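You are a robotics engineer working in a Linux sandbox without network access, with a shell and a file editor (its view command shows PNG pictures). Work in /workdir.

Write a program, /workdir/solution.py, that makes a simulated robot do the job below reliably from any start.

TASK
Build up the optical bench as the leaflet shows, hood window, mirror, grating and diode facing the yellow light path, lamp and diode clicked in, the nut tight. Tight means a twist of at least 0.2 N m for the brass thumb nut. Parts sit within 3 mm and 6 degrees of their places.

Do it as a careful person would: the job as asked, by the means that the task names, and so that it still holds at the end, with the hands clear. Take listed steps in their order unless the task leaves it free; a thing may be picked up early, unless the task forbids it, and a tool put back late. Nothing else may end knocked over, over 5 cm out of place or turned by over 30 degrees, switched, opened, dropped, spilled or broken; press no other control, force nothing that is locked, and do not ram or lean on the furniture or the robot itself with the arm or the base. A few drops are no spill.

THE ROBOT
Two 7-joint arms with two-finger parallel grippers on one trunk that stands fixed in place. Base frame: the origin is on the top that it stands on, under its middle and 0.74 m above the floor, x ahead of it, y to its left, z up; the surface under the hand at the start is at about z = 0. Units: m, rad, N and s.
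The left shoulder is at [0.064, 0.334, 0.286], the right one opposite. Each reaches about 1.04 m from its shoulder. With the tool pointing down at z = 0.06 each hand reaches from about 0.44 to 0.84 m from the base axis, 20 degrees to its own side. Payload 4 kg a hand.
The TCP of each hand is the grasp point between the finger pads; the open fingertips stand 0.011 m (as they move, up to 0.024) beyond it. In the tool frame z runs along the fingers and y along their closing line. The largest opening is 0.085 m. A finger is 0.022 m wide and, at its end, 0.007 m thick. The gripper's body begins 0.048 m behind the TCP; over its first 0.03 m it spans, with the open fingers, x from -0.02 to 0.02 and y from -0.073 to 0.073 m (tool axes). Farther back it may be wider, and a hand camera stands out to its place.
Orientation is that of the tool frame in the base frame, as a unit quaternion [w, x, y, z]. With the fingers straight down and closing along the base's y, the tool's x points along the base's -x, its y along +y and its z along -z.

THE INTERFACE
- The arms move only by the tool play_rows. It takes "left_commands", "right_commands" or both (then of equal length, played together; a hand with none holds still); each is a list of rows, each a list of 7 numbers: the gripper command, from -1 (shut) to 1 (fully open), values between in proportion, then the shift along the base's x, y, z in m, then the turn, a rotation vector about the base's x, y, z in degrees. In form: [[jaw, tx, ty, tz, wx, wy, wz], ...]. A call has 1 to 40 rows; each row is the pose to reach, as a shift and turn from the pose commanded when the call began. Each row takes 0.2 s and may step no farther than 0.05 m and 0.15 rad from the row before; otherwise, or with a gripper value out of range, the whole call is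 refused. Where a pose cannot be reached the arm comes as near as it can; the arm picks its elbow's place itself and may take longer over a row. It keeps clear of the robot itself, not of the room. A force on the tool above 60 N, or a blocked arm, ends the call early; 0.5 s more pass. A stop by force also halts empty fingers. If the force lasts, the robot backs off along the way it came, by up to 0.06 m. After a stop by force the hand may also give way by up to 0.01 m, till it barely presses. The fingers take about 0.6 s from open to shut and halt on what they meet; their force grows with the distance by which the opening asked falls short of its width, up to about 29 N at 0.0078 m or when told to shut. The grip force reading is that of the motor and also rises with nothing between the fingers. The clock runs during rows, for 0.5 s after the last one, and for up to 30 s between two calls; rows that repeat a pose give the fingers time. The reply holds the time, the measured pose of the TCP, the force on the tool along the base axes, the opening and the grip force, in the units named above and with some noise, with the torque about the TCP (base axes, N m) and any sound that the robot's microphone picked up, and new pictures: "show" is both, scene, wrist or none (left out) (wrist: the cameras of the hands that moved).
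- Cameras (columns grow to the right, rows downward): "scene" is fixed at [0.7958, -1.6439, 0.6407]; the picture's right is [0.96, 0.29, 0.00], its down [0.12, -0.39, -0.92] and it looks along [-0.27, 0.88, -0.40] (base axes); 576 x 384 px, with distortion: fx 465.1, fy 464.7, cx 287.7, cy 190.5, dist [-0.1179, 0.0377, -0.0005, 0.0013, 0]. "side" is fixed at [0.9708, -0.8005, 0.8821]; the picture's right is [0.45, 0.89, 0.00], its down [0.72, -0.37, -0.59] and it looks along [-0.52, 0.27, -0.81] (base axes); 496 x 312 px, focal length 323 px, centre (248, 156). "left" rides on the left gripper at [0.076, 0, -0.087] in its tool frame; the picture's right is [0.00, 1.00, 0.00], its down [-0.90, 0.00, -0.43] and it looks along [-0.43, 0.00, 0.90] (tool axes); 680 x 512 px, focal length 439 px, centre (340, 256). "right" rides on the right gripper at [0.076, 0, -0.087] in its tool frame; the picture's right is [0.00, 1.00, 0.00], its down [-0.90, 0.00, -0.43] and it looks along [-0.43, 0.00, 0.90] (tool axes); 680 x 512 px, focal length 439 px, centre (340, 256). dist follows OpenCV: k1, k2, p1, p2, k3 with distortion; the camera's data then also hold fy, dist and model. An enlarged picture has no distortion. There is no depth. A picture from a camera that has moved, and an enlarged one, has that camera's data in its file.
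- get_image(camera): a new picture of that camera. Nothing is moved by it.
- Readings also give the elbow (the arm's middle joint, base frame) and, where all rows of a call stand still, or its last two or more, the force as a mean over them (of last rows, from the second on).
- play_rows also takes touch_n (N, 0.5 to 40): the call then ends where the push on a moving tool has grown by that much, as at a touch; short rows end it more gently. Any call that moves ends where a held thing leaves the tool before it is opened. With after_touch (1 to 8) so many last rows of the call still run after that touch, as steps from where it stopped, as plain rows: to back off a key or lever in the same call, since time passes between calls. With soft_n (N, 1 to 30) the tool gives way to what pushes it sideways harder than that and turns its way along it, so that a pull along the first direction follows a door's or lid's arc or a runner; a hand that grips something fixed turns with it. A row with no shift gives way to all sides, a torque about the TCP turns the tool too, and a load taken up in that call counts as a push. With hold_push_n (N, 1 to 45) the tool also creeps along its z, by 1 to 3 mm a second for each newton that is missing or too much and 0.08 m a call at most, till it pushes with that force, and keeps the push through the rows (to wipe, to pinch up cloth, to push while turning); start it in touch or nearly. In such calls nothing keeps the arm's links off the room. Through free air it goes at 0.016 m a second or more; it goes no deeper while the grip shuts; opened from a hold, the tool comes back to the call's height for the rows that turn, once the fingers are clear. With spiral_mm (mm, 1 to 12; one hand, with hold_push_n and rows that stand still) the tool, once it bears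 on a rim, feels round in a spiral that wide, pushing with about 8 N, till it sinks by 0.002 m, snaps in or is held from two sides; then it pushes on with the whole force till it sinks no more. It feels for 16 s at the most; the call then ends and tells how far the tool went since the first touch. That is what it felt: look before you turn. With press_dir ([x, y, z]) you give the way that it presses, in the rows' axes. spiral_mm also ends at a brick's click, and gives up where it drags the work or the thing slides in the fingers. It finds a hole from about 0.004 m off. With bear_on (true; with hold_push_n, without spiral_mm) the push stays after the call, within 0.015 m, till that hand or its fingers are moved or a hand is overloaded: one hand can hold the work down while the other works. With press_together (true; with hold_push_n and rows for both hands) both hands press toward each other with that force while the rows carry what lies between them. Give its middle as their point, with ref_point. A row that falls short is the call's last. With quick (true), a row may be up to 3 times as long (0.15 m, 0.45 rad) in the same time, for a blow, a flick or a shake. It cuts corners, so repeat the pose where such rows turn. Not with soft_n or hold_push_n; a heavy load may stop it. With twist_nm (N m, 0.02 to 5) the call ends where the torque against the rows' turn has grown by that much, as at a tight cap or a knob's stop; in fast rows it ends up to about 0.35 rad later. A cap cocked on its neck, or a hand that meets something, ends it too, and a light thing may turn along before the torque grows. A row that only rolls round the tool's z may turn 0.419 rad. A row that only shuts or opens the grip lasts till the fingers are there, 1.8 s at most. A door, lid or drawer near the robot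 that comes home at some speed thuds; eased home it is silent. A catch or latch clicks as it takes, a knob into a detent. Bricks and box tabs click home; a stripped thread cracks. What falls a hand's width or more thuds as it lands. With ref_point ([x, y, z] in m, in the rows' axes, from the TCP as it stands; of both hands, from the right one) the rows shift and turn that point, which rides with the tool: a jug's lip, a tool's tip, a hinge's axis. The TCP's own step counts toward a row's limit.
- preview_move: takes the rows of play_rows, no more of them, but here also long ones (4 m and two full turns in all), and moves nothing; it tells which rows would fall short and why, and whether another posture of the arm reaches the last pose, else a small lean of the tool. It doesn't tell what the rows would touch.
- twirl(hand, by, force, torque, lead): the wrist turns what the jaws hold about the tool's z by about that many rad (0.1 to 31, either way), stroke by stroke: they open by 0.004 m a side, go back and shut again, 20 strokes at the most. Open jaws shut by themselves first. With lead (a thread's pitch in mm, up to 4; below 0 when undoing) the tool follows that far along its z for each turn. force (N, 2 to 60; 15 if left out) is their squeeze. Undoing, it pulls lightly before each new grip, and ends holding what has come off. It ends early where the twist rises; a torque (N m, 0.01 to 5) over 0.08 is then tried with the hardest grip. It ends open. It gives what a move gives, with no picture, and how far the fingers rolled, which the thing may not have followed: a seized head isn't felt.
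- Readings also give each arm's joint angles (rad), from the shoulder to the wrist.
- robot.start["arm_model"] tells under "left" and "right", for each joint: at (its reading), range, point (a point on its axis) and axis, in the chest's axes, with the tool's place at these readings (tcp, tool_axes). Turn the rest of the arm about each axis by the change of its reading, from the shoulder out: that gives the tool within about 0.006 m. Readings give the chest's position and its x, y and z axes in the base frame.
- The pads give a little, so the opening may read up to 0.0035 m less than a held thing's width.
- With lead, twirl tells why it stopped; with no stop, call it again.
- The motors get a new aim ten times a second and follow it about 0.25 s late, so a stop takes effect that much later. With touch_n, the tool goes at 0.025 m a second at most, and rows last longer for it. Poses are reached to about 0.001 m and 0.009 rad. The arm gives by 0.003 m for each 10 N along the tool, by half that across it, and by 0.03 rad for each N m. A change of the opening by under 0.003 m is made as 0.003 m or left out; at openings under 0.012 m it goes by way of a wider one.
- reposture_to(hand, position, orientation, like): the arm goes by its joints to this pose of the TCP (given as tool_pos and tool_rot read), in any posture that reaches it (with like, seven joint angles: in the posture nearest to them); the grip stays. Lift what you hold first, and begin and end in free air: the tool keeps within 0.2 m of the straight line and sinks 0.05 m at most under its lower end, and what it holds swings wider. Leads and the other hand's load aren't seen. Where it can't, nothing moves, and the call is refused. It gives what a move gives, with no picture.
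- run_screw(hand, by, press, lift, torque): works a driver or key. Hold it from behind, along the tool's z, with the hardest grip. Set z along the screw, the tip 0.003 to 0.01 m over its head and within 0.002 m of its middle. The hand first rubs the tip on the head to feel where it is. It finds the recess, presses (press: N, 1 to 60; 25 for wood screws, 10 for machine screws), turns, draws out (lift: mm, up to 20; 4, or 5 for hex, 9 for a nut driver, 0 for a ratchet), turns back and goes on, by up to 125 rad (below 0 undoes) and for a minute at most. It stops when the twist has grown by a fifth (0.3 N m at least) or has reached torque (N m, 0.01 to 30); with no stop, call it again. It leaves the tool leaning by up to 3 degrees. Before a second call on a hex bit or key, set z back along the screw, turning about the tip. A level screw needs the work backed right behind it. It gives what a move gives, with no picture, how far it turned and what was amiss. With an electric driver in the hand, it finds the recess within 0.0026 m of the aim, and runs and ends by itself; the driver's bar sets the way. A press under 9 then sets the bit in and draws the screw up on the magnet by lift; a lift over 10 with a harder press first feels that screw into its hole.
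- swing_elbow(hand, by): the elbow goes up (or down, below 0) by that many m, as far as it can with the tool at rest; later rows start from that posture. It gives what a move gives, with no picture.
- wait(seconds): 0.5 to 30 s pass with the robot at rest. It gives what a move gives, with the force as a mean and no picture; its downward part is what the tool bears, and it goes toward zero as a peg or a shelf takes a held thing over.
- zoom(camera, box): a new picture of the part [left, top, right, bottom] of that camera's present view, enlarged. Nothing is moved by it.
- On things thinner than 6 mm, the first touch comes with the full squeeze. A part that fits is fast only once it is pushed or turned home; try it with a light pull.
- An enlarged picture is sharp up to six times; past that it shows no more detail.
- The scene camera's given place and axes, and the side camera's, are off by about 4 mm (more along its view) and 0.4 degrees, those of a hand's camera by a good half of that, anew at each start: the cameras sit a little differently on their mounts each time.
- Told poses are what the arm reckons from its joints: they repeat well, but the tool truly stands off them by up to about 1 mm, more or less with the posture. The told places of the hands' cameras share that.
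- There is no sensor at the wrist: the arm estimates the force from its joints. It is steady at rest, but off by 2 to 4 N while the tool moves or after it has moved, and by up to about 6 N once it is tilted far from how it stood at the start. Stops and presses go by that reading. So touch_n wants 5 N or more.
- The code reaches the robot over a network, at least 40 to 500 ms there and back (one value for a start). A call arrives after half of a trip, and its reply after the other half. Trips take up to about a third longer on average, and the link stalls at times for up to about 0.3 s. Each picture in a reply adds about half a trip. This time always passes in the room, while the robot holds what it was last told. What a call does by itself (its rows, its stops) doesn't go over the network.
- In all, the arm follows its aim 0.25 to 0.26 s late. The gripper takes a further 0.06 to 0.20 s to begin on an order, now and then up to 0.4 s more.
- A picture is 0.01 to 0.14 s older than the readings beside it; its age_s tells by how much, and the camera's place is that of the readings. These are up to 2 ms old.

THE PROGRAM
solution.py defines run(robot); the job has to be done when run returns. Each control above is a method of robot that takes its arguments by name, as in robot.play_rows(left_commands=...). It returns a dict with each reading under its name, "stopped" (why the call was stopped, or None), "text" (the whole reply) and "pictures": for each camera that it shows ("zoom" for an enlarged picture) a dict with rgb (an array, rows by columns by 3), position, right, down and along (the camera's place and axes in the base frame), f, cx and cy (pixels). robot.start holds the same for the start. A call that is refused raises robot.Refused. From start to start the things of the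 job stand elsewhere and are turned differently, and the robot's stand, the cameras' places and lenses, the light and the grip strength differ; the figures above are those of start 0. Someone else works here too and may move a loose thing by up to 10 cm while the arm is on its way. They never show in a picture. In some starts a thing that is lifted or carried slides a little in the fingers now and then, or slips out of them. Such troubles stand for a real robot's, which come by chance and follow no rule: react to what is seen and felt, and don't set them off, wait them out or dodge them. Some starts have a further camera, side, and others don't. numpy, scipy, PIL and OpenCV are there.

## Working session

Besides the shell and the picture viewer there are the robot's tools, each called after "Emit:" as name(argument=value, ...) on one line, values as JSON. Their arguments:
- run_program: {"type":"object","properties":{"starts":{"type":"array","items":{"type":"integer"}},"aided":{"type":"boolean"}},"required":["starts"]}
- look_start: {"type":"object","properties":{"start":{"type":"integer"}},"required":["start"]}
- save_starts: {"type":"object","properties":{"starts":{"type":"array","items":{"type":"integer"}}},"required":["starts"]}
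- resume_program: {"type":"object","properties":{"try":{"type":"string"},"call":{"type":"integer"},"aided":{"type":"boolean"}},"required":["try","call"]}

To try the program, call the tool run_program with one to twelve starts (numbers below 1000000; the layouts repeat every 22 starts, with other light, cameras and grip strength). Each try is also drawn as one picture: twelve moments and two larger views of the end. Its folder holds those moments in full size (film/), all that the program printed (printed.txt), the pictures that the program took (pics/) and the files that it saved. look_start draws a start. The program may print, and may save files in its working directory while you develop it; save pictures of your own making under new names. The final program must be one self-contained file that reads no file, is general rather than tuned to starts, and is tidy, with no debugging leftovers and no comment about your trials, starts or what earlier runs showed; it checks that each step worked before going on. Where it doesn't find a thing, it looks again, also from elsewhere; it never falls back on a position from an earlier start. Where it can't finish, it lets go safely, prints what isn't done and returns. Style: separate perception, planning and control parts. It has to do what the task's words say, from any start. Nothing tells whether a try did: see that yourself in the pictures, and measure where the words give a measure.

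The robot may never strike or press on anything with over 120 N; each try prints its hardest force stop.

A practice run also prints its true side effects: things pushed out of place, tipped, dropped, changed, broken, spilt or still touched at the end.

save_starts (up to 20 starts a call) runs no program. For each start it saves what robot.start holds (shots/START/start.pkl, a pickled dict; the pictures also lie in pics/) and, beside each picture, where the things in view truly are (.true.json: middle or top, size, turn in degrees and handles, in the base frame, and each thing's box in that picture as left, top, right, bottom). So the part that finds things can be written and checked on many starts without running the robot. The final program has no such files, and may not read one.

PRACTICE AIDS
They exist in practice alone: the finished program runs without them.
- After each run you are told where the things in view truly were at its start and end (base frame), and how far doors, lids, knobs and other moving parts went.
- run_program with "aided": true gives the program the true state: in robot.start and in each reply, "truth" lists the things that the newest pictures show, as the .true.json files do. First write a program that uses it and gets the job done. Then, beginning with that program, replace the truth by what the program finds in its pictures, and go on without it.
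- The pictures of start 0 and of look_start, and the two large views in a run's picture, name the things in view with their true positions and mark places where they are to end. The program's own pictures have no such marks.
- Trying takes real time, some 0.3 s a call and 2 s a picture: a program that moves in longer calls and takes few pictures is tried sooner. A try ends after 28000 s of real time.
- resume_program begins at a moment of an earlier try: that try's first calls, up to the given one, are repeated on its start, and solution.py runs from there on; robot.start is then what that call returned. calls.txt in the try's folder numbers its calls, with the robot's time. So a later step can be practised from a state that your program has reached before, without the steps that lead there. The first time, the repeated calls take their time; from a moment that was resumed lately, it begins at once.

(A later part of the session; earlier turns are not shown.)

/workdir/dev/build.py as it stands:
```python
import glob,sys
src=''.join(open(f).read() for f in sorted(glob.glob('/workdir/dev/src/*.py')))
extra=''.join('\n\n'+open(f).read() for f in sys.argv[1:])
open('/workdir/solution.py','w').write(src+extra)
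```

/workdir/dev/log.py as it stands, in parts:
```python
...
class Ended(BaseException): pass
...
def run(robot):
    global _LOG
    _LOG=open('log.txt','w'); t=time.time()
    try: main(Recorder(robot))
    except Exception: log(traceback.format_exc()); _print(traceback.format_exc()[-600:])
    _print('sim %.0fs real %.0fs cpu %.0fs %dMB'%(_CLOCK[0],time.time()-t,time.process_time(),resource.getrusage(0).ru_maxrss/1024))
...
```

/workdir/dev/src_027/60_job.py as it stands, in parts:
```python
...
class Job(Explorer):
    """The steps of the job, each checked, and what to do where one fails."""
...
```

Emit:
run_program(starts=[64,65,66,67,70,71,72,74,75,76,77], aided=false)

```text
start 64: the program ran to its end; ended at 1218 s after 407 calls; force stops 0; side effects: none; picture: runs/027_start64/film.png
truly, at the start (base frame, m): optical bench middle [0.447, -0.623, 0.031], turned 135.0 degrees; red lens holder middle [0.211, -0.343, 0.007], turned -105.0 degrees; brass slit plate middle [0.387, -0.4, 0.028], turned 33.0 degrees; blue mirror holder middle [0.649, -0.777, 0.028], turned -160.0 degrees; green grating holder middle [0.612, -0.624, 0.017], turned 45.0 degrees; flow cell middle [0.772, -0.791, 0.021], turned -155.0 degrees; lamp hood middle [0.34, -0.336, 0.041], turned -147.0 degrees; diode board middle [0.592, -0.756, 0.01], turned -114.0 degrees; deuterium lamp middle [0.286, -0.29, 0.016], turned 161.0 degrees; brass thumb nut middle [0.682, -0.63, 0.009], turned -41.0 degrees; pump leaflet middle [0.457, 0.174, 0.133], turned -45.0 degrees; scrap tray middle [0.43, -0.178, 0.011], turned -45.0 degrees; steel head block middle [0.195, 0.099, 0.023], turned -45.0 degrees; wash housing middle [0.232, 0.136, 0.015], turned -45.0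 degrees; clamp bar middle [0.161, 0.065, 0.013], turned -45.0 degrees; dark parts board middle [0.161, 0.105, 0.007], turned -45.0 degrees
truly, at the end (base frame, m): optical bench middle [0.447, -0.623, 0.031], turned 135.0 degrees; red lens holder middle [0.445, -0.665, 0.035], turned -45.0 degrees; brass slit plate middle [0.411, -0.633, 0.035], turned -45.0 degrees; blue mirror holder middle [0.37, -0.591, 0.035], turned 1.0 degrees; green grating holder middle [0.413, -0.548, 0.035], turned -90.0 degrees; flow cell middle [0.466, -0.595, 0.032], turned 135.0 degrees; lamp hood middle [0.48, -0.702, 0.048], turned 135.0 degrees; diode board middle [0.513, -0.647, 0.037], turned 136.0 degrees; deuterium lamp middle [0.483, -0.704, 0.044], turned 174.0 degrees; brass thumb nut middle [0.478, -0.583, 0.056], turned -60.0 degrees; optics leaflet middle [0.71, -0.358, 0.133], turned -44.0 degrees; lamp caddy middle [0.336, -0.38, 0.009], turned -57.0 degrees
Trying again: the nut is not tight yet.
The bench is built up.

start 65: the program ran to its end; ended at 1074 s after 306 calls; force stops 0; side effects: none; picture: runs/027_start65/film.png
truly, at the start (base frame, m): optical bench middle [0.458, -0.562, 0.031], turned -161.0 degrees; red lens holder middle [0.292, -0.456, 0.02], turned 98.0 degrees; brass slit plate middle [0.369, -0.315, 0.028], turned 50.0 degrees; blue mirror holder middle [0.689, -0.786, 0.028], turned -70.0 degrees; green grating holder middle [0.541, -0.703, 0.02], turned -39.0 degrees; flow cell middle [0.687, -0.686, 0.025], turned -47.0 degrees; lamp hood middle [0.305, -0.267, 0.041], turned -130.0 degrees; diode board middle [0.709, -0.73, 0.014], turned -146.0 degrees; deuterium lamp middle [0.38, -0.359, 0.019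], turned 33.0 degrees; brass thumb nut middle [0.61, -0.78, 0.008], turned -127.0 degrees; scrap tray middle [0.395, -0.143, 0.011], turned -45.0 degrees; pump leaflet middle [0.422, 0.21, 0.133], turned -45.0 degrees; optics leaflet middle [0.638, -0.35, 0.133], turned -43.0 degrees; lamp caddy middle [0.314, -0.31, 0.009], turned -40.0 degrees; steel head block middle [0.16, 0.134, 0.023], turned -45.0 degrees; wash housing middle [0.197, 0.171, 0.015], turned -45.0 degrees
truly, at the end (base frame, m): optical bench middle [0.458, -0.561, 0.031], turned -161.0 degrees; red lens holder middle [0.495, -0.583, 0.035], turned -161.0 degrees; brass slit plate middle [0.451, -0.598, 0.035], turned 19.0 degrees; blue mirror holder middle [0.395, -0.615, 0.035], turned 64.0 degrees; green grating holder middle [0.376, -0.559, 0.035], turned -26.0 degrees; flow cell middle [0.441, -0.531, 0.032], turned -161.0 degrees; lamp hood middle [0.544, -0.565, 0.048], turned -161.0 degrees; diode board middle [0.509, -0.512, 0.037], turned -161.0 degrees; deuterium lamp middle [0.546, -0.565, 0.044], turned -22.0 degrees; brass thumb nut middle [0.436, -0.516, 0.056], turned -55.0 degrees; optics leaflet middle [0.638, -0.35, 0.133], turned -43.0 degrees; lamp caddy middle [0.314, -0.31, 0.009], turned -40.0 degrees
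The bench is built up.

start 66: the program ran to its end; ended at 867 s after 320 calls; force stops 0; side effects: none; picture: runs/027_start66/film.png
truly, at the start (base frame, m): optical bench middle [0.436, -0.565, 0.031], turned -131.0 degrees; red lens holder middle [0.202, -0.372, 0.02], turned 30.0 degrees; brass slit plate middle [0.358, -0.349, 0.028], turned 37.0 degrees; blue mirror holder middle [0.639, -0.631, 0.028], turned -122.0 degrees; green grating holder middle [0.655, -0.697, 0.028], turned -136.0 degrees; flow cell middle [0.741, -0.692, 0.025], turned 47.0 degrees; lamp hood middle [0.289, -0.245, 0.041], turned 131.0 degrees; diode board middle [0.601, -0.595, 0.01], turned 131.0 degrees; deuterium lamp middle [0.369, -0.425, 0.012], turned -26.0 degrees; brass thumb nut middle [0.599, -0.729, 0.009], turned 22.0 degrees; lamp caddy middle [0.306, -0.332, 0.009], turned -53.0 degrees; scrap tray middle [0.395, -0.143, 0.011], turned -45.0 degrees; optics leaflet middle [0.662, -0.315, 0.133], turned -43.0 degrees; pump leaflet middle [0.422, 0.21, 0.133], turned -45.0 degrees; mirror caddy middle [0.667, -0.684, 0.009], turned -32.0 degrees
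truly, at the end (base frame, m): optical bench middle [0.436, -0.564, 0.031], turned -131.0 degrees; red lens holder middle [0.479, -0.564, 0.035], turned -131.0 degrees; brass slit plate middle [0.448, -0.599, 0.035], turned 48.0 degrees; blue mirror holder middle [0.409, -0.642, 0.035], turned 94.0 degrees; green grating holder middle [0.363, -0.603, 0.035], turned 4.0 degrees; flow cell middle [0.407, -0.547, 0.032], turned -131.0 degrees; lamp hood middle [0.512, -0.526, 0.048], turned -132.0 degrees; diode board middle [0.455, -0.496, 0.037], turned -131.0 degrees; deuterium lamp middle [0.514, -0.524, 0.044], turned 8.0 degrees; brass thumb nut middle [0.394, -0.536, 0.056], turned -103.0 degrees; mirror caddy middle [0.668, -0.684, 0.009], turned -32.0 degrees; manifold lid middle [0.847, -0.581, 0.028], turned -135.0 degrees; optics leaflet middle [0.662, -0.315, 0.133], turned -43.0 degrees
The bench is built up.

start 67: the program ran to its end; ended at 1262 s after 480 calls; force stops 0; side effects: none; picture: runs/027_start67/film.png
truly, at the start (base frame, m): optical bench middle [0.454, -0.655, 0.031], turned -49.0 degrees; red lens holder middle [0.273, -0.363, 0.02], turned 96.0 degrees; brass slit plate middle [0.421, -0.428, 0.028], turned 45.0 degrees; blue mirror holder middle [0.591, -0.715, 0.008], turned 150.0 degrees; green grating holder middle [0.7, -0.636, 0.02], turned -165.0 degrees; flow cell middle [0.756, -0.869, 0.017], turned 136.0 degrees; lamp hood middle [0.317, -0.254, 0.021], turned -152.0 degrees; diode board middle [0.68, -0.713, 0.016], turned -121.0 degrees; deuterium lamp middle [0.424, -0.359, 0.012], turned -162.0 degrees; brass thumb nut middle [0.69, -0.796, 0.016], turned -136.0 degrees; pump leaflet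 middle [0.493, 0.139, 0.133], turned -45.0 degrees; steel head block middle [0.231, 0.064, 0.023], turned -45.0 degrees; wash housing middle [0.267, 0.1, 0.015], turned -45.0 degrees; clamp bar middle [0.197, 0.03, 0.013], turned -45.0 degrees; scrap tray middle [0.465, -0.214, 0.011], turned -45.0 degrees; dark parts board middle [0.197, 0.069, 0.007], turned -45.0 degrees
truly, at the end (base frame, m): optical bench middle [0.454, -0.655, 0.031], turned -49.0 degrees; red lens holder middle [0.46, -0.613, 0.035], turned -50.0 degrees; brass slit plate middle [0.49, -0.647, 0.035], turned -49.0 degrees; blue mirror holder middle [0.528, -0.693, 0.035], turned 176.0 degrees; green grating holder middle [0.482, -0.732, 0.035], turned 86.0 degrees; flow cell middle [0.432, -0.682, 0.032], turned -49.0 degrees; lamp hood middle [0.426, -0.574, 0.048], turned -51.0 degrees; diode board middle [0.389, -0.627, 0.037], turned -49.0 degrees; deuterium lamp middle [0.424, -0.572, 0.044], turned -141.0 degrees; brass thumb nut middle [0.42, -0.692, 0.056], turned -30.0 degrees
Trying again: the lamp has left the hand.
Trying again: the grating has left the hand.
Trying again: the grating has left the hand.
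Trying again: the diode has left the hand.
The bench is built up.

start 70: the program ran to its end; ended at 921 s after 322 calls; force stops 0; side effects: none; picture: runs/027_start70/film.png
truly, at the start (base frame, m): optical bench middle [0.437, -0.55, 0.031], turned 43.0 degrees; red lens holder middle [0.323, -0.413, 0.028], turned 61.0 degrees; brass slit plate middle [0.338, -0.385, 0.028], turned 55.0 degrees; blue mirror holder middle [0.74, -0.738, 0.02], turned 99.0 degrees; green grating holder middle [0.523, -0.684, 0.028], turned 133.0 degrees; flow cell middle [0.626, -0.7, 0.025], turned -36.0 degrees; lamp hood middle [0.342, -0.223, 0.033], turned 59.0 degrees; diode board middle [0.667, -0.737, 0.014], turned -93.0 degrees; deuterium lamp middle [0.205, -0.364, 0.021], turned -18.0 degrees; brass thumb nut middle [0.631, -0.565, 0.008], turned -149.0 degrees; lamp caddy middle [0.283, -0.385, 0.009], turned -35.0 degrees; scrap tray middle [0.399, -0.139, 0.011], turned -43.0 degrees; pump leaflet middle [0.422, 0.21, 0.133], turned -45.0 degrees; optics leaflet middle [0.655, -0.326, 0.133], turned -46.0 degrees
truly, at the end (base frame, m): optical bench middle [0.438, -0.55, 0.031], turned 43.0 degrees; red lens holder middle [0.395, -0.546, 0.035], turned 43.0 degrees; brass slit plate middle [0.429, -0.514, 0.035], turned 43.0 degrees; blue mirror holder middle [0.473, -0.475, 0.035], turned -92.0 degrees; green grating holder middle [0.514, -0.52, 0.035], turned 178.0 degrees; flow cell middle [0.465, -0.571, 0.032], turned 43.0 degrees; lamp hood middle [0.359, -0.58, 0.048], turned 41.0 degrees; diode board middle [0.411, -0.616, 0.037], turned 42.0 degrees; deuterium lamp middle [0.356, -0.582, 0.044], turned -137.0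 degrees; brass thumb nut middle [0.476, -0.583, 0.056], turned 116.0 degrees; optics leaflet middle [0.655, -0.326, 0.133], turned -46.0 degrees; lamp caddy middle [0.283, -0.385, 0.009], turned -35.0 degrees
The bench is built up.

start 71: the program ran to its end; ended at 1562 s after 495 calls; force stops 0; side effects: ob hood on the floor; picture: runs/027_start71/film.png
truly, at the start (base frame, m): optical bench middle [0.42, -0.566, 0.031], turned -35.0 degrees; red lens holder middle [0.378, -0.298, 0.007], turned -33.0 degrees; brass slit plate middle [0.333, -0.334, 0.028], turned 53.0 degrees; blue mirror holder middle [0.609, -0.583, 0.024], turned -105.0 degrees; green grating holder middle [0.562, -0.755, 0.01], turned 30.0 degrees; flow cell middle [0.751, -0.683, 0.022], turned 18.0 degrees; lamp hood middle [0.168, -0.489, 0.033], turned -31.0 degrees; diode board middle [0.682, -0.611, 0.009], turned 84.0 degrees; deuterium lamp middle [0.188, -0.311, 0.021], turned 48.0 degrees; brass thumb nut middle [0.643, -0.81, 0.008], turned -105.0 degrees; pump leaflet middle [0.422, 0.21, 0.133], turned -45.0 degrees; scrap tray middle [0.395, -0.143, 0.011], turned -45.0 degrees; mirror caddy middle [0.642, -0.694, 0.009], turned -45.0 degrees; lamp caddy middle [0.278, -0.332, 0.009], turned -37.0 degrees; optics leaflet middle [0.658, -0.326, 0.133], turned -54.0 degrees
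truly, at the end (base frame, m): optical bench middle [0.42, -0.566, 0.031], turned -35.0 degrees; red lens holder middle [0.378, -0.298, 0.007], turned -33.0 degrees; brass slit plate middle [0.333, -0.334, 0.028], turned 53.0 degrees; blue mirror holder middle [0.609, -0.583, 0.024], turned -105.0 degrees; green grating holder middle [0.562, -0.755, 0.01], turned 30.0 degrees; flow cell middle [0.751, -0.683, 0.022], turned 18.0 degrees; lamp hood middle [0.252, -0.689, -0.719], turned -84.0 degrees; diode board middle [0.682, -0.611, 0.009], turned 84.0 degrees; deuterium lamp middle [0.37, -0.493, 0.044], turned -109.0 degrees; brass thumb nut middle [0.643, -0.81, 0.008], turned -105.0 degrees; lamp caddy middle [0.278, -0.332, 0.009], turned -37.0 degrees
Trying again: the hood has left the hand.
Trying again: a move fell short.
Trying again: the hood is nowhere to be seen.
Trying again: the hood is nowhere to be seen.
Trying again: the hood is nowhere to be seen.
Trying again: the hood is nowhere to be seen.
Trying again: the hood is nowhere to be seen.
Trying again: the hood is nowhere to be seen.
Trying again: the hood is nowhere to be seen.
Trying again: the hood is nowhere to be seen.
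Trying again: the hood is nowhere to be seen.
Trying again: the hood is nowhere to be seen.
Trying again: the hood is nowhere to be seen.
Trying again: the hood is nowhere to be seen.
Trying again: the hood is nowhere to be seen.
Trying again: the hood is nowhere to be seen.
Trying again: the hood is nowhere to be seen.
Trying again: the hood is nowhere to be seen.
Trying again: the hood is nowhere to be seen.
Not done: hood, lens, slit, mirror, grating, diode, cell, nut

start 72: the program ran to its end; ended at 931 s after 348 calls; force stops 0; side effects: none; picture: runs/027_start72/film.png
truly, at the start (base frame, m): optical bench middle [0.476, -0.534, 0.031], turned 29.0 degrees; red lens holder middle [0.259, -0.431, 0.02], turned -162.0 degrees; brass slit plate middle [0.35, -0.357, 0.028], turned 45.0 degrees; blue mirror holder middle [0.667, -0.61, 0.028], turned -25.0 degrees; green grating holder middle [0.61, -0.562, 0.01], turned 118.0 degrees; flow cell middle [0.672, -0.66, 0.025], turned -53.0 degrees; lamp hood middle [0.425, -0.361, 0.033], turned -149.0 degrees; diode board middle [0.727, -0.672, 0.012], turned 21.0 degrees; deuterium lamp middle [0.34, -0.274, 0.017], turned 39.0 degrees; brass thumb nut middle [0.551, -0.679, 0.011], turned -116.0 degrees; mirror caddy middle [0.64, -0.675, 0.009], turned -53.0 degrees; pump leaflet middle [0.422, 0.21, 0.133], turned -45.0 degrees; optics leaflet middle [0.648, -0.352, 0.133], turned -46.0 degrees; scrap tray middle [0.395, -0.143, 0.011], turned -45.0 degrees; lamp caddy middle [0.296, -0.348, 0.009], turned -45.0 degrees
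truly, at the end (base frame, m): optical bench middle [0.476, -0.534, 0.031], turned 29.0 degrees; red lens holder middle [0.436, -0.52, 0.035], turned -151.0 degrees; brass slit plate middle [0.477, -0.498, 0.035], turned 29.0 degrees; blue mirror holder middle [0.529, -0.47, 0.035], turned -106.0 degrees; green grating holder middle [0.558, -0.522, 0.035], turned 164.0 degrees; flow cell middle [0.498, -0.56, 0.032], turned 29.0 degrees; lamp hood middle [0.393, -0.545, 0.048], turned 29.0 degrees; diode board middle [0.435, -0.591, 0.037], turned 29.0 degrees; deuterium lamp middle [0.389, -0.546, 0.044], turned -5.0 degrees; brass thumb nut middle [0.506, -0.575, 0.056], turned 72.0 degrees; optics leaflet middle [0.648, -0.352, 0.133], turned -46.0 degrees; mirror caddy middle [0.639, -0.674, 0.009], turned -53.0 degrees; lamp caddy middle [0.296, -0.348, 0.009], turned -45.0 degrees
The bench is built up.

start 74: the program ran to its end; ended at 1158 s after 390 calls; force stops 0; side effects: none; picture: runs/027_start74/film.png
truly, at the start (base frame, m): optical bench middle [0.484, -0.515, 0.031], turned -51.0 degrees; red lens holder middle [0.182, -0.342, 0.02], turned -80.0 degrees; brass slit plate middle [0.372, -0.317, 0.028], turned 38.0 degrees; blue mirror holder middle [0.705, -0.761, 0.01], turned 132.0 degrees; green grating holder middle [0.583, -0.665, 0.028], turned -138.0 degrees; flow cell middle [0.674, -0.664, 0.025], turned -48.0 degrees; lamp hood middle [0.3, -0.232, 0.041], turned -13.0 degrees; diode board middle [0.641, -0.582, 0.012], turned 38.0 degrees; deuterium lamp middle [0.265, -0.441, 0.013], turned 44.0 degrees; brass thumb nut middle [0.686, -0.792, 0.008], turned 60.0 degrees; scrap tray middle [0.395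, -0.143, 0.011], turned -45.0 degrees; pump leaflet middle [0.422, 0.21, 0.133], turned -45.0 degrees; lamp caddy middle [0.319, -0.301, 0.009], turned -52.0 degrees; steel head block middle [0.16, 0.134, 0.023], turned -45.0 degrees; wash housing middle [0.197, 0.171, 0.015], turned -45.0 degrees; clamp bar middle [0.126, 0.1, 0.013], turned -45.0 degrees
truly, at the end (base frame, m): optical bench middle [0.484, -0.515, 0.031], turned -51.0 degrees; red lens holder middle [0.492, -0.473, 0.035], turned 128.0 degrees; brass slit plate middle [0.52, -0.509, 0.035], turned 129.0 degrees; blue mirror holder middle [0.556, -0.556, 0.035], turned 174.0 degrees; green grating holder middle [0.509, -0.593, 0.035], turned 84.0 degrees; flow cell middle [0.462, -0.541, 0.032], turned -51.0 degrees; lamp hood middle [0.46, -0.433, 0.048], turned -52.0 degrees; diode board middle [0.42, -0.484, 0.037], turned -52.0 degrees; deuterium lamp middle [0.458, -0.431, 0.044], turned 71.0 degrees; brass thumb nut middle [0.448, -0.551, 0.056], turned 70.0 degrees; optics leaflet middle [0.642, -0.348, 0.133], turned -45.0 degrees; lamp caddy middle [0.319, -0.301, 0.009], turned -52.0 degrees
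Trying again: the nut is not where it was.
The bench is built up.

start 75: the program ran to its end; ended at 838 s after 298 calls; force stops 0; side effects: none; picture: runs/027_start75/film.png
truly, at the start (base frame, m): optical bench middle [0.495, -0.647, 0.031], turned -122.0 degrees; red lens holder middle [0.383, -0.546, 0.02], turned -56.0 degrees; brass slit plate middle [0.421, -0.428, 0.028], turned 45.0 degrees; blue mirror holder middle [0.677, -0.69, 0.028], turned -5.0 degrees; green grating holder middle [0.596, -0.766, 0.02], turned -94.0 degrees; flow cell middle [0.742, -0.738, 0.025], turned -61.0 degrees; lamp hood middle [0.341, -0.329, 0.041], turned 180.0 degrees; diode board middle [0.765, -0.832, 0.01], turned -65.0 degrees; deuterium lamp middle [0.444, -0.351, 0.012], turned -4.0 degrees; brass thumb nut middle [0.676, -0.841, 0.011], turned -95.0 degrees; pump leaflet middle [0.493, 0.139, 0.133], turned -45.0 degrees; scrap tray middle [0.465, -0.214, 0.011], turned -45.0 degrees; steel head block middle [0.231, 0.064, 0.023], turned -45.0 degrees; wash housing middle [0.267, 0.1, 0.015], turned -45.0 degrees; clamp bar middle [0.197, 0.03, 0.013], turned -45.0 degrees
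truly, at the end (base frame, m): optical bench middle [0.495, -0.647, 0.031], turned -122.0 degrees; red lens holder middle [0.537, -0.641, 0.035], turned -122.0 degrees; brass slit plate middle [0.512, -0.68, 0.035], turned -122.0 degrees; blue mirror holder middle [0.48, -0.729, 0.035], turned 103.0 degrees; green grating holder middle [0.429, -0.697, 0.035], turned 13.0 degrees; flow cell middle [0.463, -0.634, 0.032], turned -123.0 degrees; lamp hood middle [0.563, -0.598, 0.048], turned -122.0 degrees; diode board middle [0.503, -0.577, 0.037], turned -122.0 degrees; deuterium lamp middle [0.565, -0.595, 0.044], turned 122.0 degrees; brass thumb nut middle [0.449, -0.626, 0.056], turned -77.0 degrees; lamp caddy middle [0.366, -0.419, 0.009], turned -45.0 degrees
The bench is built up.

start 76: the program ran to its end; ended at 1300 s after 441 calls; force stops 0; side effects: none; picture: runs/027_start76/film.png
truly, at the start (base frame, m): optical bench middle [0.537, -0.601, 0.031], turned -152.0 degrees; red lens holder middle [0.441, -0.491, 0.02], turned 0.0 degrees; brass slit plate middle [0.424, -0.395, 0.028], turned 54.0 degrees; blue mirror holder middle [0.666, -0.713, 0.028], turned 65.0 degrees; green grating holder middle [0.615, -0.797, 0.01], turned 78.0 degrees; flow cell middle [0.833, -0.774, 0.017], turned 37.0 degrees; lamp hood middle [0.318, -0.319, 0.041], turned -172.0 degrees; diode board middle [0.742, -0.874, 0.009], turned -45.0 degrees; deuterium lamp middle [0.26, -0.416, 0.017], turned -88.0 degrees; brass thumb nut middle [0.685, -0.663, 0.011], turned -55.0 degrees; lamp caddy middle [0.369, -0.394, 0.009], turned -36.0 degrees; pump leaflet middle [0.493, 0.139, 0.133], turned -45.0 degrees; scrap tray middle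 [0.465, -0.214, 0.011], turned -45.0 degrees; optics leaflet middle [0.732, -0.412, 0.133], turned -43.0 degrees; mirror caddy middle [0.712, -0.765, 0.009], turned -45.0 degrees; steel head block middle [0.231, 0.064, 0.023], turned -45.0 degrees
truly, at the end (base frame, m): optical bench middle [0.537, -0.6, 0.031], turned -152.0 degrees; red lens holder middle [0.576, -0.615, 0.035], turned 28.0 degrees; brass slit plate middle [0.535, -0.637, 0.035], turned 27.0 degrees; blue mirror holder middle [0.483, -0.663, 0.035], turned 73.0 degrees; green grating holder middle [0.455, -0.61, 0.035], turned -17.0 degrees; flow cell middle [0.516, -0.574, 0.032], turned -152.0 degrees; lamp hood middle [0.622, -0.591, 0.048], turned -153.0 degrees; diode board middle [0.579, -0.544, 0.037], turned -152.0 degrees; deuterium lamp middle [0.624, -0.591, 0.044], turned -132.0 degrees; brass thumb nut middle [0.508, -0.559, 0.056], turned 52.0 degrees; optics leaflet middle [0.732, -0.412, 0.133], turned -43.0 degrees; lamp caddy middle [0.369, -0.394, 0.009], turned -36.0 degrees
Trying again: stopped (right hand): the held thing left the tool; the commanded pose is now the measured one.
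The bench is built up.

start 77: the program ran to its end; ended at 919 s after 303 calls; force stops 0; side effects: none; picture: runs/027_start77/film.png
truly, at the start (base frame, m): optical bench middle [0.485, -0.549, 0.031], turned -125.0 degrees; red lens holder middle [0.373, -0.307, 0.02], turned 166.0 degrees; brass slit plate middle [0.326, -0.345, 0.028], turned 51.0 degrees; blue mirror holder middle [0.75, -0.732, 0.02], turned 146.0 degrees; green grating holder middle [0.538, -0.657, 0.02], turned 141.0 degrees; flow cell middle [0.672, -0.676, 0.025], turned -45.0 degrees; lamp hood middle [0.304, -0.262, 0.033], turned -122.0 degrees; diode board middle [0.671, -0.594, 0.006], turned -90.0 degrees; deuterium lamp middle [0.243, -0.402, 0.019], turned -22.0 degrees; brass thumb nut middle [0.649, -0.812, 0.008], turned -137.0 degrees; scrap tray middle [0.395, -0.143, 0.011], turned -45.0 degrees; pump leaflet middle [0.422, 0.21, 0.133], turned -45.0 degrees; optics leaflet middle [0.651, -0.334, 0.133], turned -51.0 degrees; steel head block middle [0.16, 0.134, 0.023], turned -45.0 degrees; mirror caddy middle [0.642, -0.694, 0.009], turned -45.0 degrees; worn seal middle [0.105, 0.059, 0.013], turned -45.0 degrees
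truly, at the end (base frame, m): optical bench middle [0.485, -0.549, 0.031], turned -125.0 degrees; red lens holder middle [0.527, -0.545, 0.035], turned 55.0 degrees; brass slit plate middle [0.5, -0.582, 0.035], turned -126.0 degrees; blue mirror holder middle [0.465, -0.63, 0.035], turned 99.0 degrees; green grating holder middle [0.417, -0.595, 0.035], turned 10.0 degrees; flow cell middle [0.454, -0.535, 0.032], turned -125.0 degrees; lamp hood middle [0.556, -0.503, 0.048], turned -126.0 degrees; diode board middle [0.497, -0.479, 0.037], turned -126.0 degrees; deuterium lamp middle [0.558, -0.501, 0.044], turned -107.0 degrees; brass thumb nut middle [0.441, -0.525, 0.056], turned -71.0 degrees; mirror caddy middle [0.642, -0.694, 0.009], turned -45.0 degrees; optics leaflet middle [0.651, -0.334, 0.133], turned -51.0 degrees
The bench is built up.
```

View /workdir/runs/027_start71/film.png

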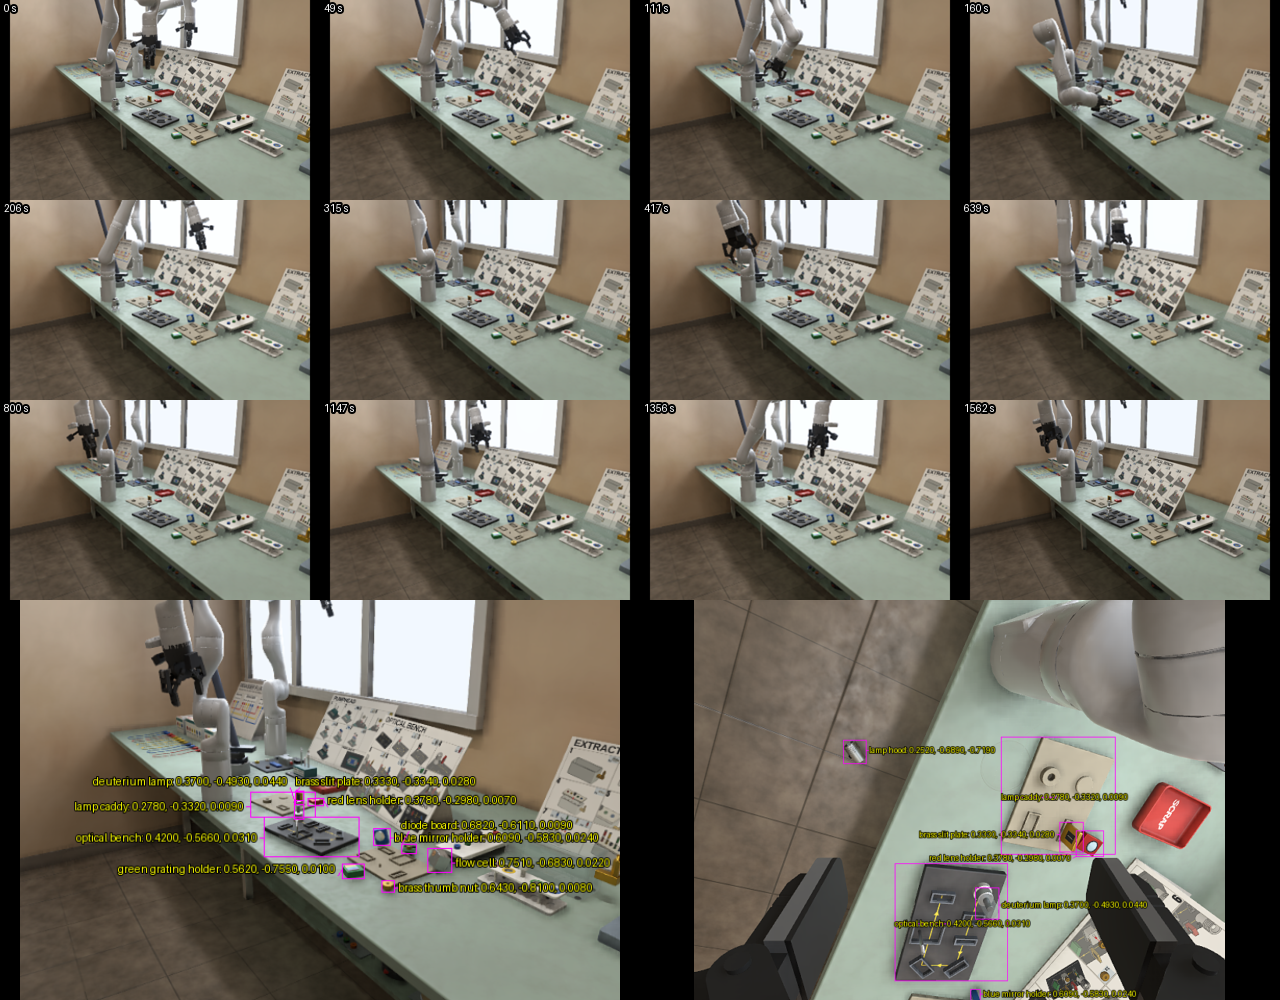

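```bash
cd /workdir; ls runs/027_start71 runs/027_start71/pics | head -80; sed -n 55,115p runs/027_start71/calls.txt | cut -c1-260
```

```text
runs/027_start71:
calls.txt
film
film.png
pics
printed.txt
solution.py

runs/027_start71/pics:
000_left.json
000_left.png
000_right.json
000_right.png
000_scene.json
000_scene.png
000_side.json
000_side.png
006_zoom.json
006_zoom.png
009_right.json
009_right.png
011_right.json
011_right.png
014_right.json
014_right.png
016_right.json
016_right.png
019_right.json
019_right.png
022_right.json
022_right.png
024_right.json
024_right.png
027_right.json
027_right.png
031_right.json
031_right.png
033_right.json
033_right.png
036_zoom.json
036_zoom.png
038_zoom.json
038_zoom.png
041_zoom.json
041_zoom.png
043_zoom.json
043_zoom.png
046_zoom.json
046_zoom.png
048_zoom.json
048_zoom.png
051_zoom.json
051_zoom.png
055_zoom.json
055_zoom.png
062_zoom.json
062_zoom.png
068_zoom.json
068_zoom.png
070_zoom.json
070_zoom.png
085_zoom.json
085_zoom.png
089_right.json
089_right.png
091_right.json
091_right.png
095_right.json
095_right.png
097_right.json
097_right.png
099_right.json
099_right.png
102_right.json
102_right.png
105_right.json
105_right.png
109_right.json
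109_right.png
111_right.json
55 154.6 s zoom
56 156.3 s play_rows
57 159.0 s play_rows
58 160.4 s play_rows
59 161.8 s play_rows
60 163.3 s play_rows
61 164.7 s play_rows
62 166.2 s play_rows
63 167.5 s play_rows
64 169.1 s play_rows
65 170.6 s play_rows
66 171.9 s play_rows
67 174.6 s play_rows
68 174.9 s zoom
69 176.9 s play_rows
70 180.4 s reposture_to
71 180.7 s get_image
72 185.4 s reposture_to
73 185.7 s get_image
74 189.8 s reposture_to
75 193.8 s reposture_to
76 194.1 s get_image
77 197.6 s reposture_to
78 197.9 s get_image
79 200.9 s reposture_to
80 201.3 s get_image
81 205.9 s reposture_to
82 206.2 s get_image
83 209.1 s reposture_to
84 212.2 s reposture_to
85 212.5 s get_image
86 214.7 s reposture_to
87 218.6 s reposture_to
88 219.0 s get_image
89 223.1 s reposture_to
90 223.4 s get_image
91 227.2 s reposture_to
92 227.6 s get_image
93 246.7 s reposture_to
94 247.0 s zoom
95 249.8 s reposture_to
96 250.1 s zoom
97 253.1 s reposture_to
98 253.4 s zoom
99 256.8 s play_rows
100 261.6 s reposture_to
101 261.9 s zoom
102 263.6 s play_rows
103 266.2 s play_rows
104 269.5 s play_rows
105 271.1 s play_rows
106 273.2 s play_rows
107 275.0 s play_rows
108 277.9 s reposture_to
109 278.2 s zoom
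110 281.7 s reposture_to
111 282.0 s zoom
112 285.7 s reposture_to
113 286.1 s zoom
114 292.0 s reposture_to
115 292.3 s get_image
```

```bash
cd /workdir && ls runs/027_start71/pics/*.png | sed -n 26,70p | xargs -n1 basename | tr '\n' ' '; sed -n 115,150p runs/027_start71/calls.txt | tr '\n' ';'; ls runs/027_start71/film; cat dev/show.py
```

```text
070_zoom.png 085_zoom.png 089_right.png 091_right.png 095_right.png 097_right.png 099_right.png 102_right.png 105_right.png 109_right.png 111_right.png 113_right.png 116_zoom.png 118_zoom.png 120_zoom.png 124_zoom.png 133_zoom.png 135_zoom.png 137_zoom.png 139_right.png 142_right.png 144_right.png 157_right.png 159_right.png 161_right.png 164_right.png 166_right.png 168_right.png 170_right.png 173_right.png 175_right.png 177_right.png 180_right.png 182_right.png 184_right.png 186_right.png 188_right.png 191_right.png 194_right.png 196_right.png 198_right.png 200_right.png 203_right.png 205_right.png 207_right.png 115 292.3 s get_image;116 296.1 s reposture_to;117 296.4 s get_image;118 300.9 s reposture_to;119 301.3 s get_image;120 306.3 s reposture_to;121 315.2 s play_rows;122 323.7 s play_rows;123 332.3 s play_rows;124 335.6 s play_rows;125 337.1 s play_rows;126 339.5 s reposture_to;127 339.8 s get_image;128 344.4 s reposture_to;129 344.7 s get_image;130 347.7 s reposture_to;131 348.0 s get_image;132 353.7 s reposture_to;133 354.0 s get_image;134 358.4 s reposture_to;135 358.8 s get_image;136 363.6 s reposture_to;137 363.9 s get_image;138 368.5 s reposture_to;139 368.8 s get_image;140 373.6 s reposture_to;141 374.0 s get_image;142 381.9 s reposture_to;143 382.2 s get_image;144 389.4 s reposture_to;145 389.6 s get_image;146 416.8 s reposture_to;147 417.1 s get_image;148 421.6 s reposture_to;149 421.9 s get_image;150 426.0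 s reposture_to;00_0s.png
01_49s.png
02_111s.png
03_160s.png
04_206s.png
05_315s.png
06_417s.png
07_639s.png
08_800s.png
09_1147s.png
10_1356s.png
11_1562s.png
import sys,cv2,numpy as np,glob
cols,width=int(sys.argv[1]),int(sys.argv[2]); ims=[]
for f in sys.argv[3:]:
    i=cv2.imread(f); i=cv2.resize(i,(width,int(width*.753)),interpolation=cv2.INTER_AREA); cv2.putText(i,f.split('/')[-1][:-4],(4,16),0,.55,(255,0,255),2); ims.append(i)
while len(ims)%cols: ims.append(np.zeros_like(ims[0]))
cv2.imwrite('/tmp/a.png',np.vstack([np.hstack(ims[i:i+cols]) for i in range(0,len(ims),cols)]))
```

```bash
cd /workdir/runs/027_start71/pics && python3 /workdir/dev/show.py 4 390 085_zoom.png 089_right.png 091_right.png 095_right.png 097_right.png 099_right.png 102_right.png 105_right.png 109_right.png 111_right.png 113_right.png 116_zoom.png 118_zoom.png 120_zoom.png 124_zoom.png 133_zoom.png 135_zoom.png 137_zoom.png 139_right.png 142_right.png
```

```text
(no output)
```

View /tmp/a.png

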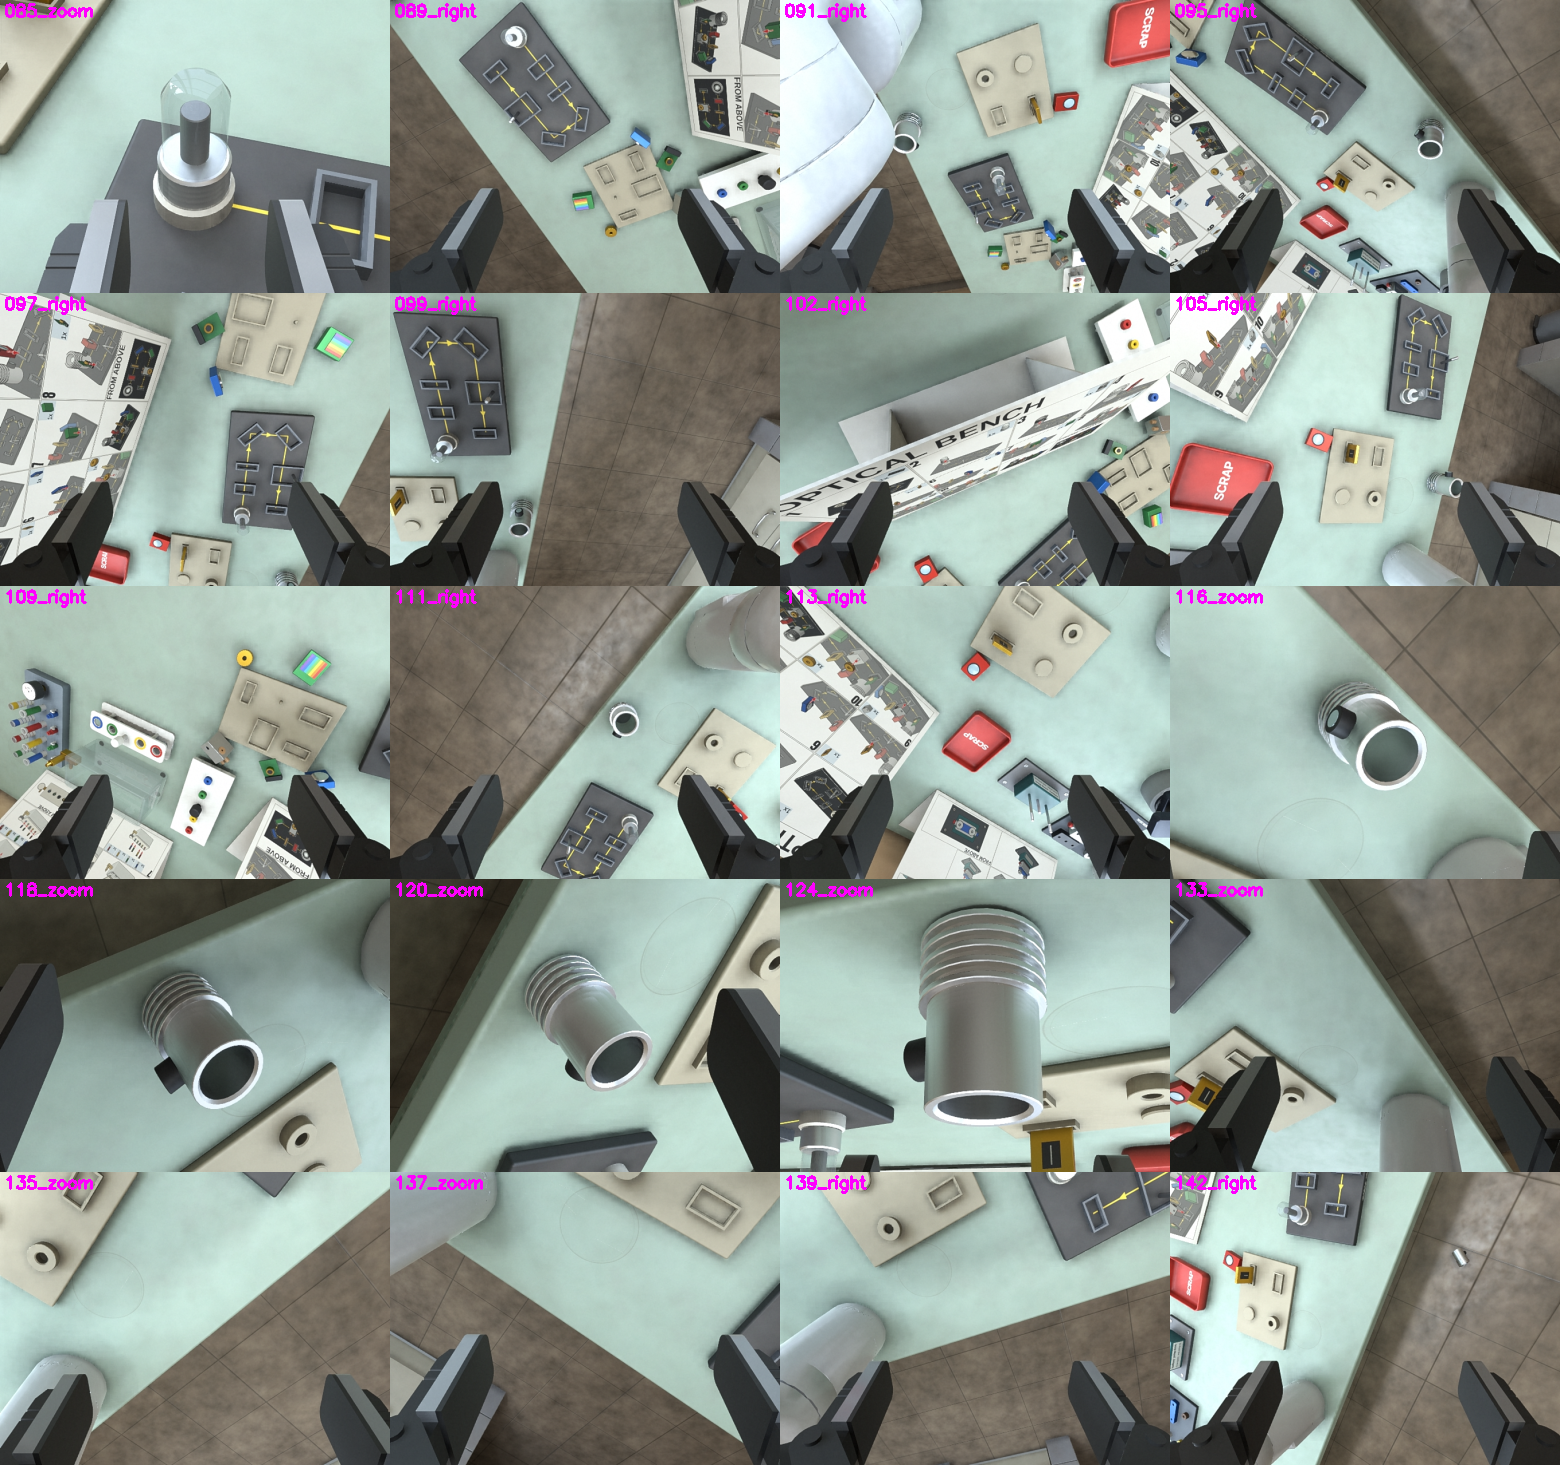

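```bash
cd /workdir && cat > /tmp/short.py <<'EOF'
_adv=Job.advance
def _short(self,part):
    if _CLOCK[1]>106: raise Ended()
    return _adv(self,part)
Job.advance=_short
def main(robot):
    try: Job(robot).run()
    except Ended: pass
EOF
python3 dev/build.py dev/log.py /tmp/short.py
```

```text
(no output)
```

Emit:
run_program(starts=[71], aided=false)

```text
start 71: the program ran to its end; ended at 313 s after 128 calls; force stops 0; side effects: none; picture: runs/028_start71/film.png
truly, at the start (base frame, m): optical bench middle [0.42, -0.566, 0.031], turned -35.0 degrees; red lens holder middle [0.378, -0.298, 0.007], turned -33.0 degrees; brass slit plate middle [0.333, -0.334, 0.028], turned 53.0 degrees; blue mirror holder middle [0.609, -0.583, 0.024], turned -105.0 degrees; green grating holder middle [0.562, -0.755, 0.01], turned 30.0 degrees; flow cell middle [0.751, -0.683, 0.022], turned 18.0 degrees; lamp hood middle [0.168, -0.489, 0.033], turned -31.0 degrees; diode board middle [0.682, -0.611, 0.009], turned 84.0 degrees; deuterium lamp middle [0.188, -0.311, 0.021], turned 48.0 degrees; brass thumb nut middle [0.643, -0.81, 0.008], turned -105.0 degrees; pump leaflet middle [0.422, 0.21, 0.133], turned -45.0 degrees; scrap tray middle [0.395, -0.143, 0.011], turned -45.0 degrees; mirror caddy middle [0.642, -0.694, 0.009], turned -45.0 degrees; lamp caddy middle [0.278, -0.332, 0.009], turned -37.0 degrees; optics leaflet middle [0.658, -0.326, 0.133], turned -54.0 degrees
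truly, at the end (base frame, m): optical bench middle [0.42, -0.566, 0.031], turned -35.0 degrees; red lens holder middle [0.378, -0.298, 0.007], turned -33.0 degrees; brass slit plate middle [0.333, -0.334, 0.028], turned 53.0 degrees; blue mirror holder middle [0.609, -0.583, 0.024], turned -105.0 degrees; green grating holder middle [0.562, -0.755, 0.01], turned 30.0 degrees; flow cell middle [0.751, -0.683, 0.022], turned 18.0 degrees; lamp hood middle [0.373, -0.495, 0.048], turned -35.0 degrees; diode board middle [0.682, -0.611, 0.009], turned 84.0 degrees; deuterium lamp middle [0.37, -0.493, 0.044], turned -132.0 degrees; brass thumb nut middle [0.643, -0.81, 0.008], turned -105.0 degrees; mirror caddy middle [0.642, -0.694, 0.009], turned -45.0 degrees; lamp caddy middle [0.278, -0.332, 0.009], turned -37.0 degrees; optics leaflet middle [0.658, -0.326, 0.133], turned -54.0 degrees
Trying again: there is no clear way for the arm.
sim 313s real 537s cpu 43s 377MB
```

```bash
cd /workdir && cp dev/solution_027.py solution.py && cut -c1-200 runs/028_start71/log.txt
```

```text
[30] find lens (array([ 378.2, -297.7,    7. ]), array([-1.,  0.,  0.])) 0.6s
[30] find mirror (array([ 609.2, -582.6,   23.5]), array([0.01, 0.28, 0.96])) 0.7s
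[30] find grating (array([ 562.3, -754.5,    9.5]), array([ 1., -0., -0.])) 0.8s
[30] find diode (array([ 681.8, -610.2,    9.5]), array([0.99, 0.02, 0.14])) 0.8s
[30] find slit (array([ 332.5, -333.6,   28. ]), array([-0.,  0.,  1.])) 0.9s
[30] find nut (array([ 643.6, -810. ,    7.5]), array([ 0., -0.,  1.])) 0.6s
[30] find hood (array([ 168.5, -488.8,   33. ]), array([-0., -0., -1.])) 2.7s
[30] find cell False 6.0s
[30] find lamp (array([ 187.5, -311. ,   20.7]), array([ 1.  , -0.01, -0.06])) 0.8s
[38]  bench True s0.76 [ 0.3 -0.2  0.4] -0.01deg z0.3
[38] == advance lamp t88
[38] grasp lamp w26 sp9 cost 6.6 tilt 34/60 0.0s
[39]   grip 35.0 -> 34.4 F [-0.3  0.4  0. ]
[41]   go q [ 1.    0.59  0.56  2.25 -0.09  0.93 -2.65] room 0.24 off 1.7 t102
[42]  follow lamp 1.842715318233832 m0.77 [ 1.3 -0.1 -0. ] 1.1deg low 7.9 
[42] grasp lamp w26 sp9 cost 5.8 tilt 35/60 0.1s
[44]   move touch=10 off [ 0.1 -0.1  0.1] F [1.5 0.8 3.5] w34.4 
[45]   move touch=8 off [ 0.1  0.4 -0.2] F [2.7 1.1 6. ] w34.4 
[46]   grip 0.0 -> 26.0 F [2.7 1.3 5.9]
[48]  held lamp m0.97 [0.6 0.4 1.1] rot [-0.  0. -0.]
[48] place lamp ('seat', 'tilt 60') 0.0s
[49] REFUSED reposture_to it found no way there; nothing moved
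[55]   go q [-1.3   0.89  0.01  2.15 -1.08  1.1  -0.1 ] room 0.35 off 1.8 t154
[56]  held lamp m0.97 [-0.6 -0.4 -0.4] rot [-0.6 -2.3  2.4]
[56]  bench True s0.73 [-0.2 -0.3 -0.3] 0.00deg z-0.6
[57]   move touch=10 off [-0.1  0.2 -0.2] F [-2.8  0.  -1. ] w25.6 
[58]  held lamp m0.99 [-0.1 -0.2 -0.1] rot [ 0.  0. -0.]
[58]  bench True s0.73 [-0. -0. -0.] 0.03deg z-0.6
[60]   move touch=8 off [0.4 0.1 0.8] F [-3.   2.6 -0.3] w25.6 
[65]   TEXT right joints allow a turn about the tool's z of: [3.142, -5.411] | heard: snap
[66]   press True went [-0.4  0.  -1.8] F [3.8, 9.0, 11.2, 13.9, 13.3, 0.2]
[67]   grip 35.0 -> 34.4 F [-1.8  0.7 -1.9]
[69]  bench True s0.74 [-0.   0.3 -0.1] -0.04deg z-0.7
[69] == advance hood t174
[69] grasp hood w40 sp9 cost 9.3 tilt 45/135 0.0s
[69] == inspect hood t174
[70]   grip 85.2 -> 85.3 F [-3.1  0.2 -2.4]
[76]  review hood 3.4571495520439544 m1.07 [-0.3 -0.5 -0. ] 0.3deg low 0.0 
[76] grasp hood w40 sp9 cost 9.5 tilt 45/135 0.1s
[76]   no arrival
[76]   no arrival
[77]   no arrival
[77] PRINT Trying again: there is no clear way for the arm.
[77] == free_hand t190
[77] == advance hood t190
[77] grasp hood w40 sp9 cost 10.7 tilt 45/135 0.0s
[77] == inspect hood t190
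[83]  review hood 3.455409773108105 m1.07 [ 0.1 -0.3  0. ] 0.0deg low 0.0 
[83] grasp hood w40 sp9 cost 10.6 tilt 45/135 0.1s
[84]   grip 48.9 -> 49.1 F [0.5 2.1 2.6]
[85]   go q [-2.01  0.73 -0.48  1.98 -0.09  1.18  2.62] room 0.33 off 1.3 t209
[86]  follow hood 2.8097820963397564 m0.90 [-0.1 -0.5 -0.1] 0.4deg low -0.2 
[86] grasp hood w40 sp9 cost 9.9 tilt 45/135 0.1s
[88]   move touch=10 off [0.9 0.5 0.1] F [-1.6  0.1 -1.4] w49.1 
[89]   move touch=8 off [-0.5 -0.4 -0.2] F [-2.2  0.4 -1.4] w49.1 
[90]   grip 0.0 -> 39.9 F [-3.1  0.5 -1.9]
[92]  held hood m0.76 [0.8 0.2 0. ] rot [ 0.  0. -0.]
[92] place hood ('rest [-0.52  0.85  0.07] at [ 493.7 -759.7   20. ]', 'tilt 56') 0.5s
[95]   go q [-1.2   1.33 -0.03  0.76 -0.8   1.63 -0.21] room 0.36 off 2.2 t236
[96]  held hood m0.67 [0.4 0.7 0.4] rot [-0.  0.  0.]
[98]   move touch=6 off [-0.4  0.6 -0.7] F [-0.5  0.1 -3.2] w39.9 
[99]   grip 48.9 -> 49.1 F [-2.2  0.3 -2.7]
[100] == advance hood t244
[100] grasp hood w45 sp9 cost 3.1 tilt 41/45 0.0s
[101]   grip 54.3 -> 54.0 F [-1.8  0.  -2.4]
[103]   go q [-0.22  0.85  0.05  1.61  0.93  0.9  -2.25] room 0.70 off 1.7 t254
[104]  follow hood 2.600675755297256 m0.91 [ 0.7 -1.1  0. ] 0.6deg low -1.3 
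[104] grasp hood w45 sp9 cost 2.3 tilt 41/45 0.1s
[106]   move touch=10 off [-0.1 -0.1  0.2] F [ 2.6 -0.3  3.2] w54.0 
[107]   move touch=8 off [0.1 0.5 0.2] F [1.7 0.7 4.2] w54.0 
[108]   grip 0.0 -> 46.0 F [1.4 0.4 4.5]
[110]  held hood m0.72 [0.3 0.5 0.1] rot [-0.  0.  0.]
[110] place hood ('seat', 'tilt 45') 0.0s
[112]   go q [ 0.16  0.5  -0.02  2.2   0.98  0.98  0.51] room 0.30 off 1.6 t280
[113]  held hood m0.58 [0.2 0.1 0.2] rot [-0. -0. -0.]
[113]  bench True s0.83 [ 0.8 -0.5  1. ] -0.00deg z0.3
[114]   move touch=10 off [-0.3  0.6 -0. ] F [1.6 0.  3.5] w46.0 
[115]  held hood m0.59 [-0.5  0.1 -0.5] rot [ 0. -0.  0.]
[115]  bench True s0.83 [0.2 0.2 0.2] -0.03deg z0.4
[117]   move touch=8 off [ 0.6 -0.5  1.3] F [2.7 0.1 8.1] w46.0 
[118]   grip 54.3 -> 54.4 F [1.9 0.2 3.9]
[120]  bench True s0.82 [-0.3  0.3 -0. ] 0.07deg z0.4
[120] == inspect hood t297
[121]   grip 85.2 -> 85.3 F [1.5 0.1 3.9]
[128]  bench True s0.86 [-0.5 -0.3 -0.9] -0.05deg z-0.5
[128]  review hood 3.276592086856377 m1.05 [-0.6  0.5 -0.5] 0.2deg low 14.3 misfit [-0.1 -0.1 -0.2] 0.2
```

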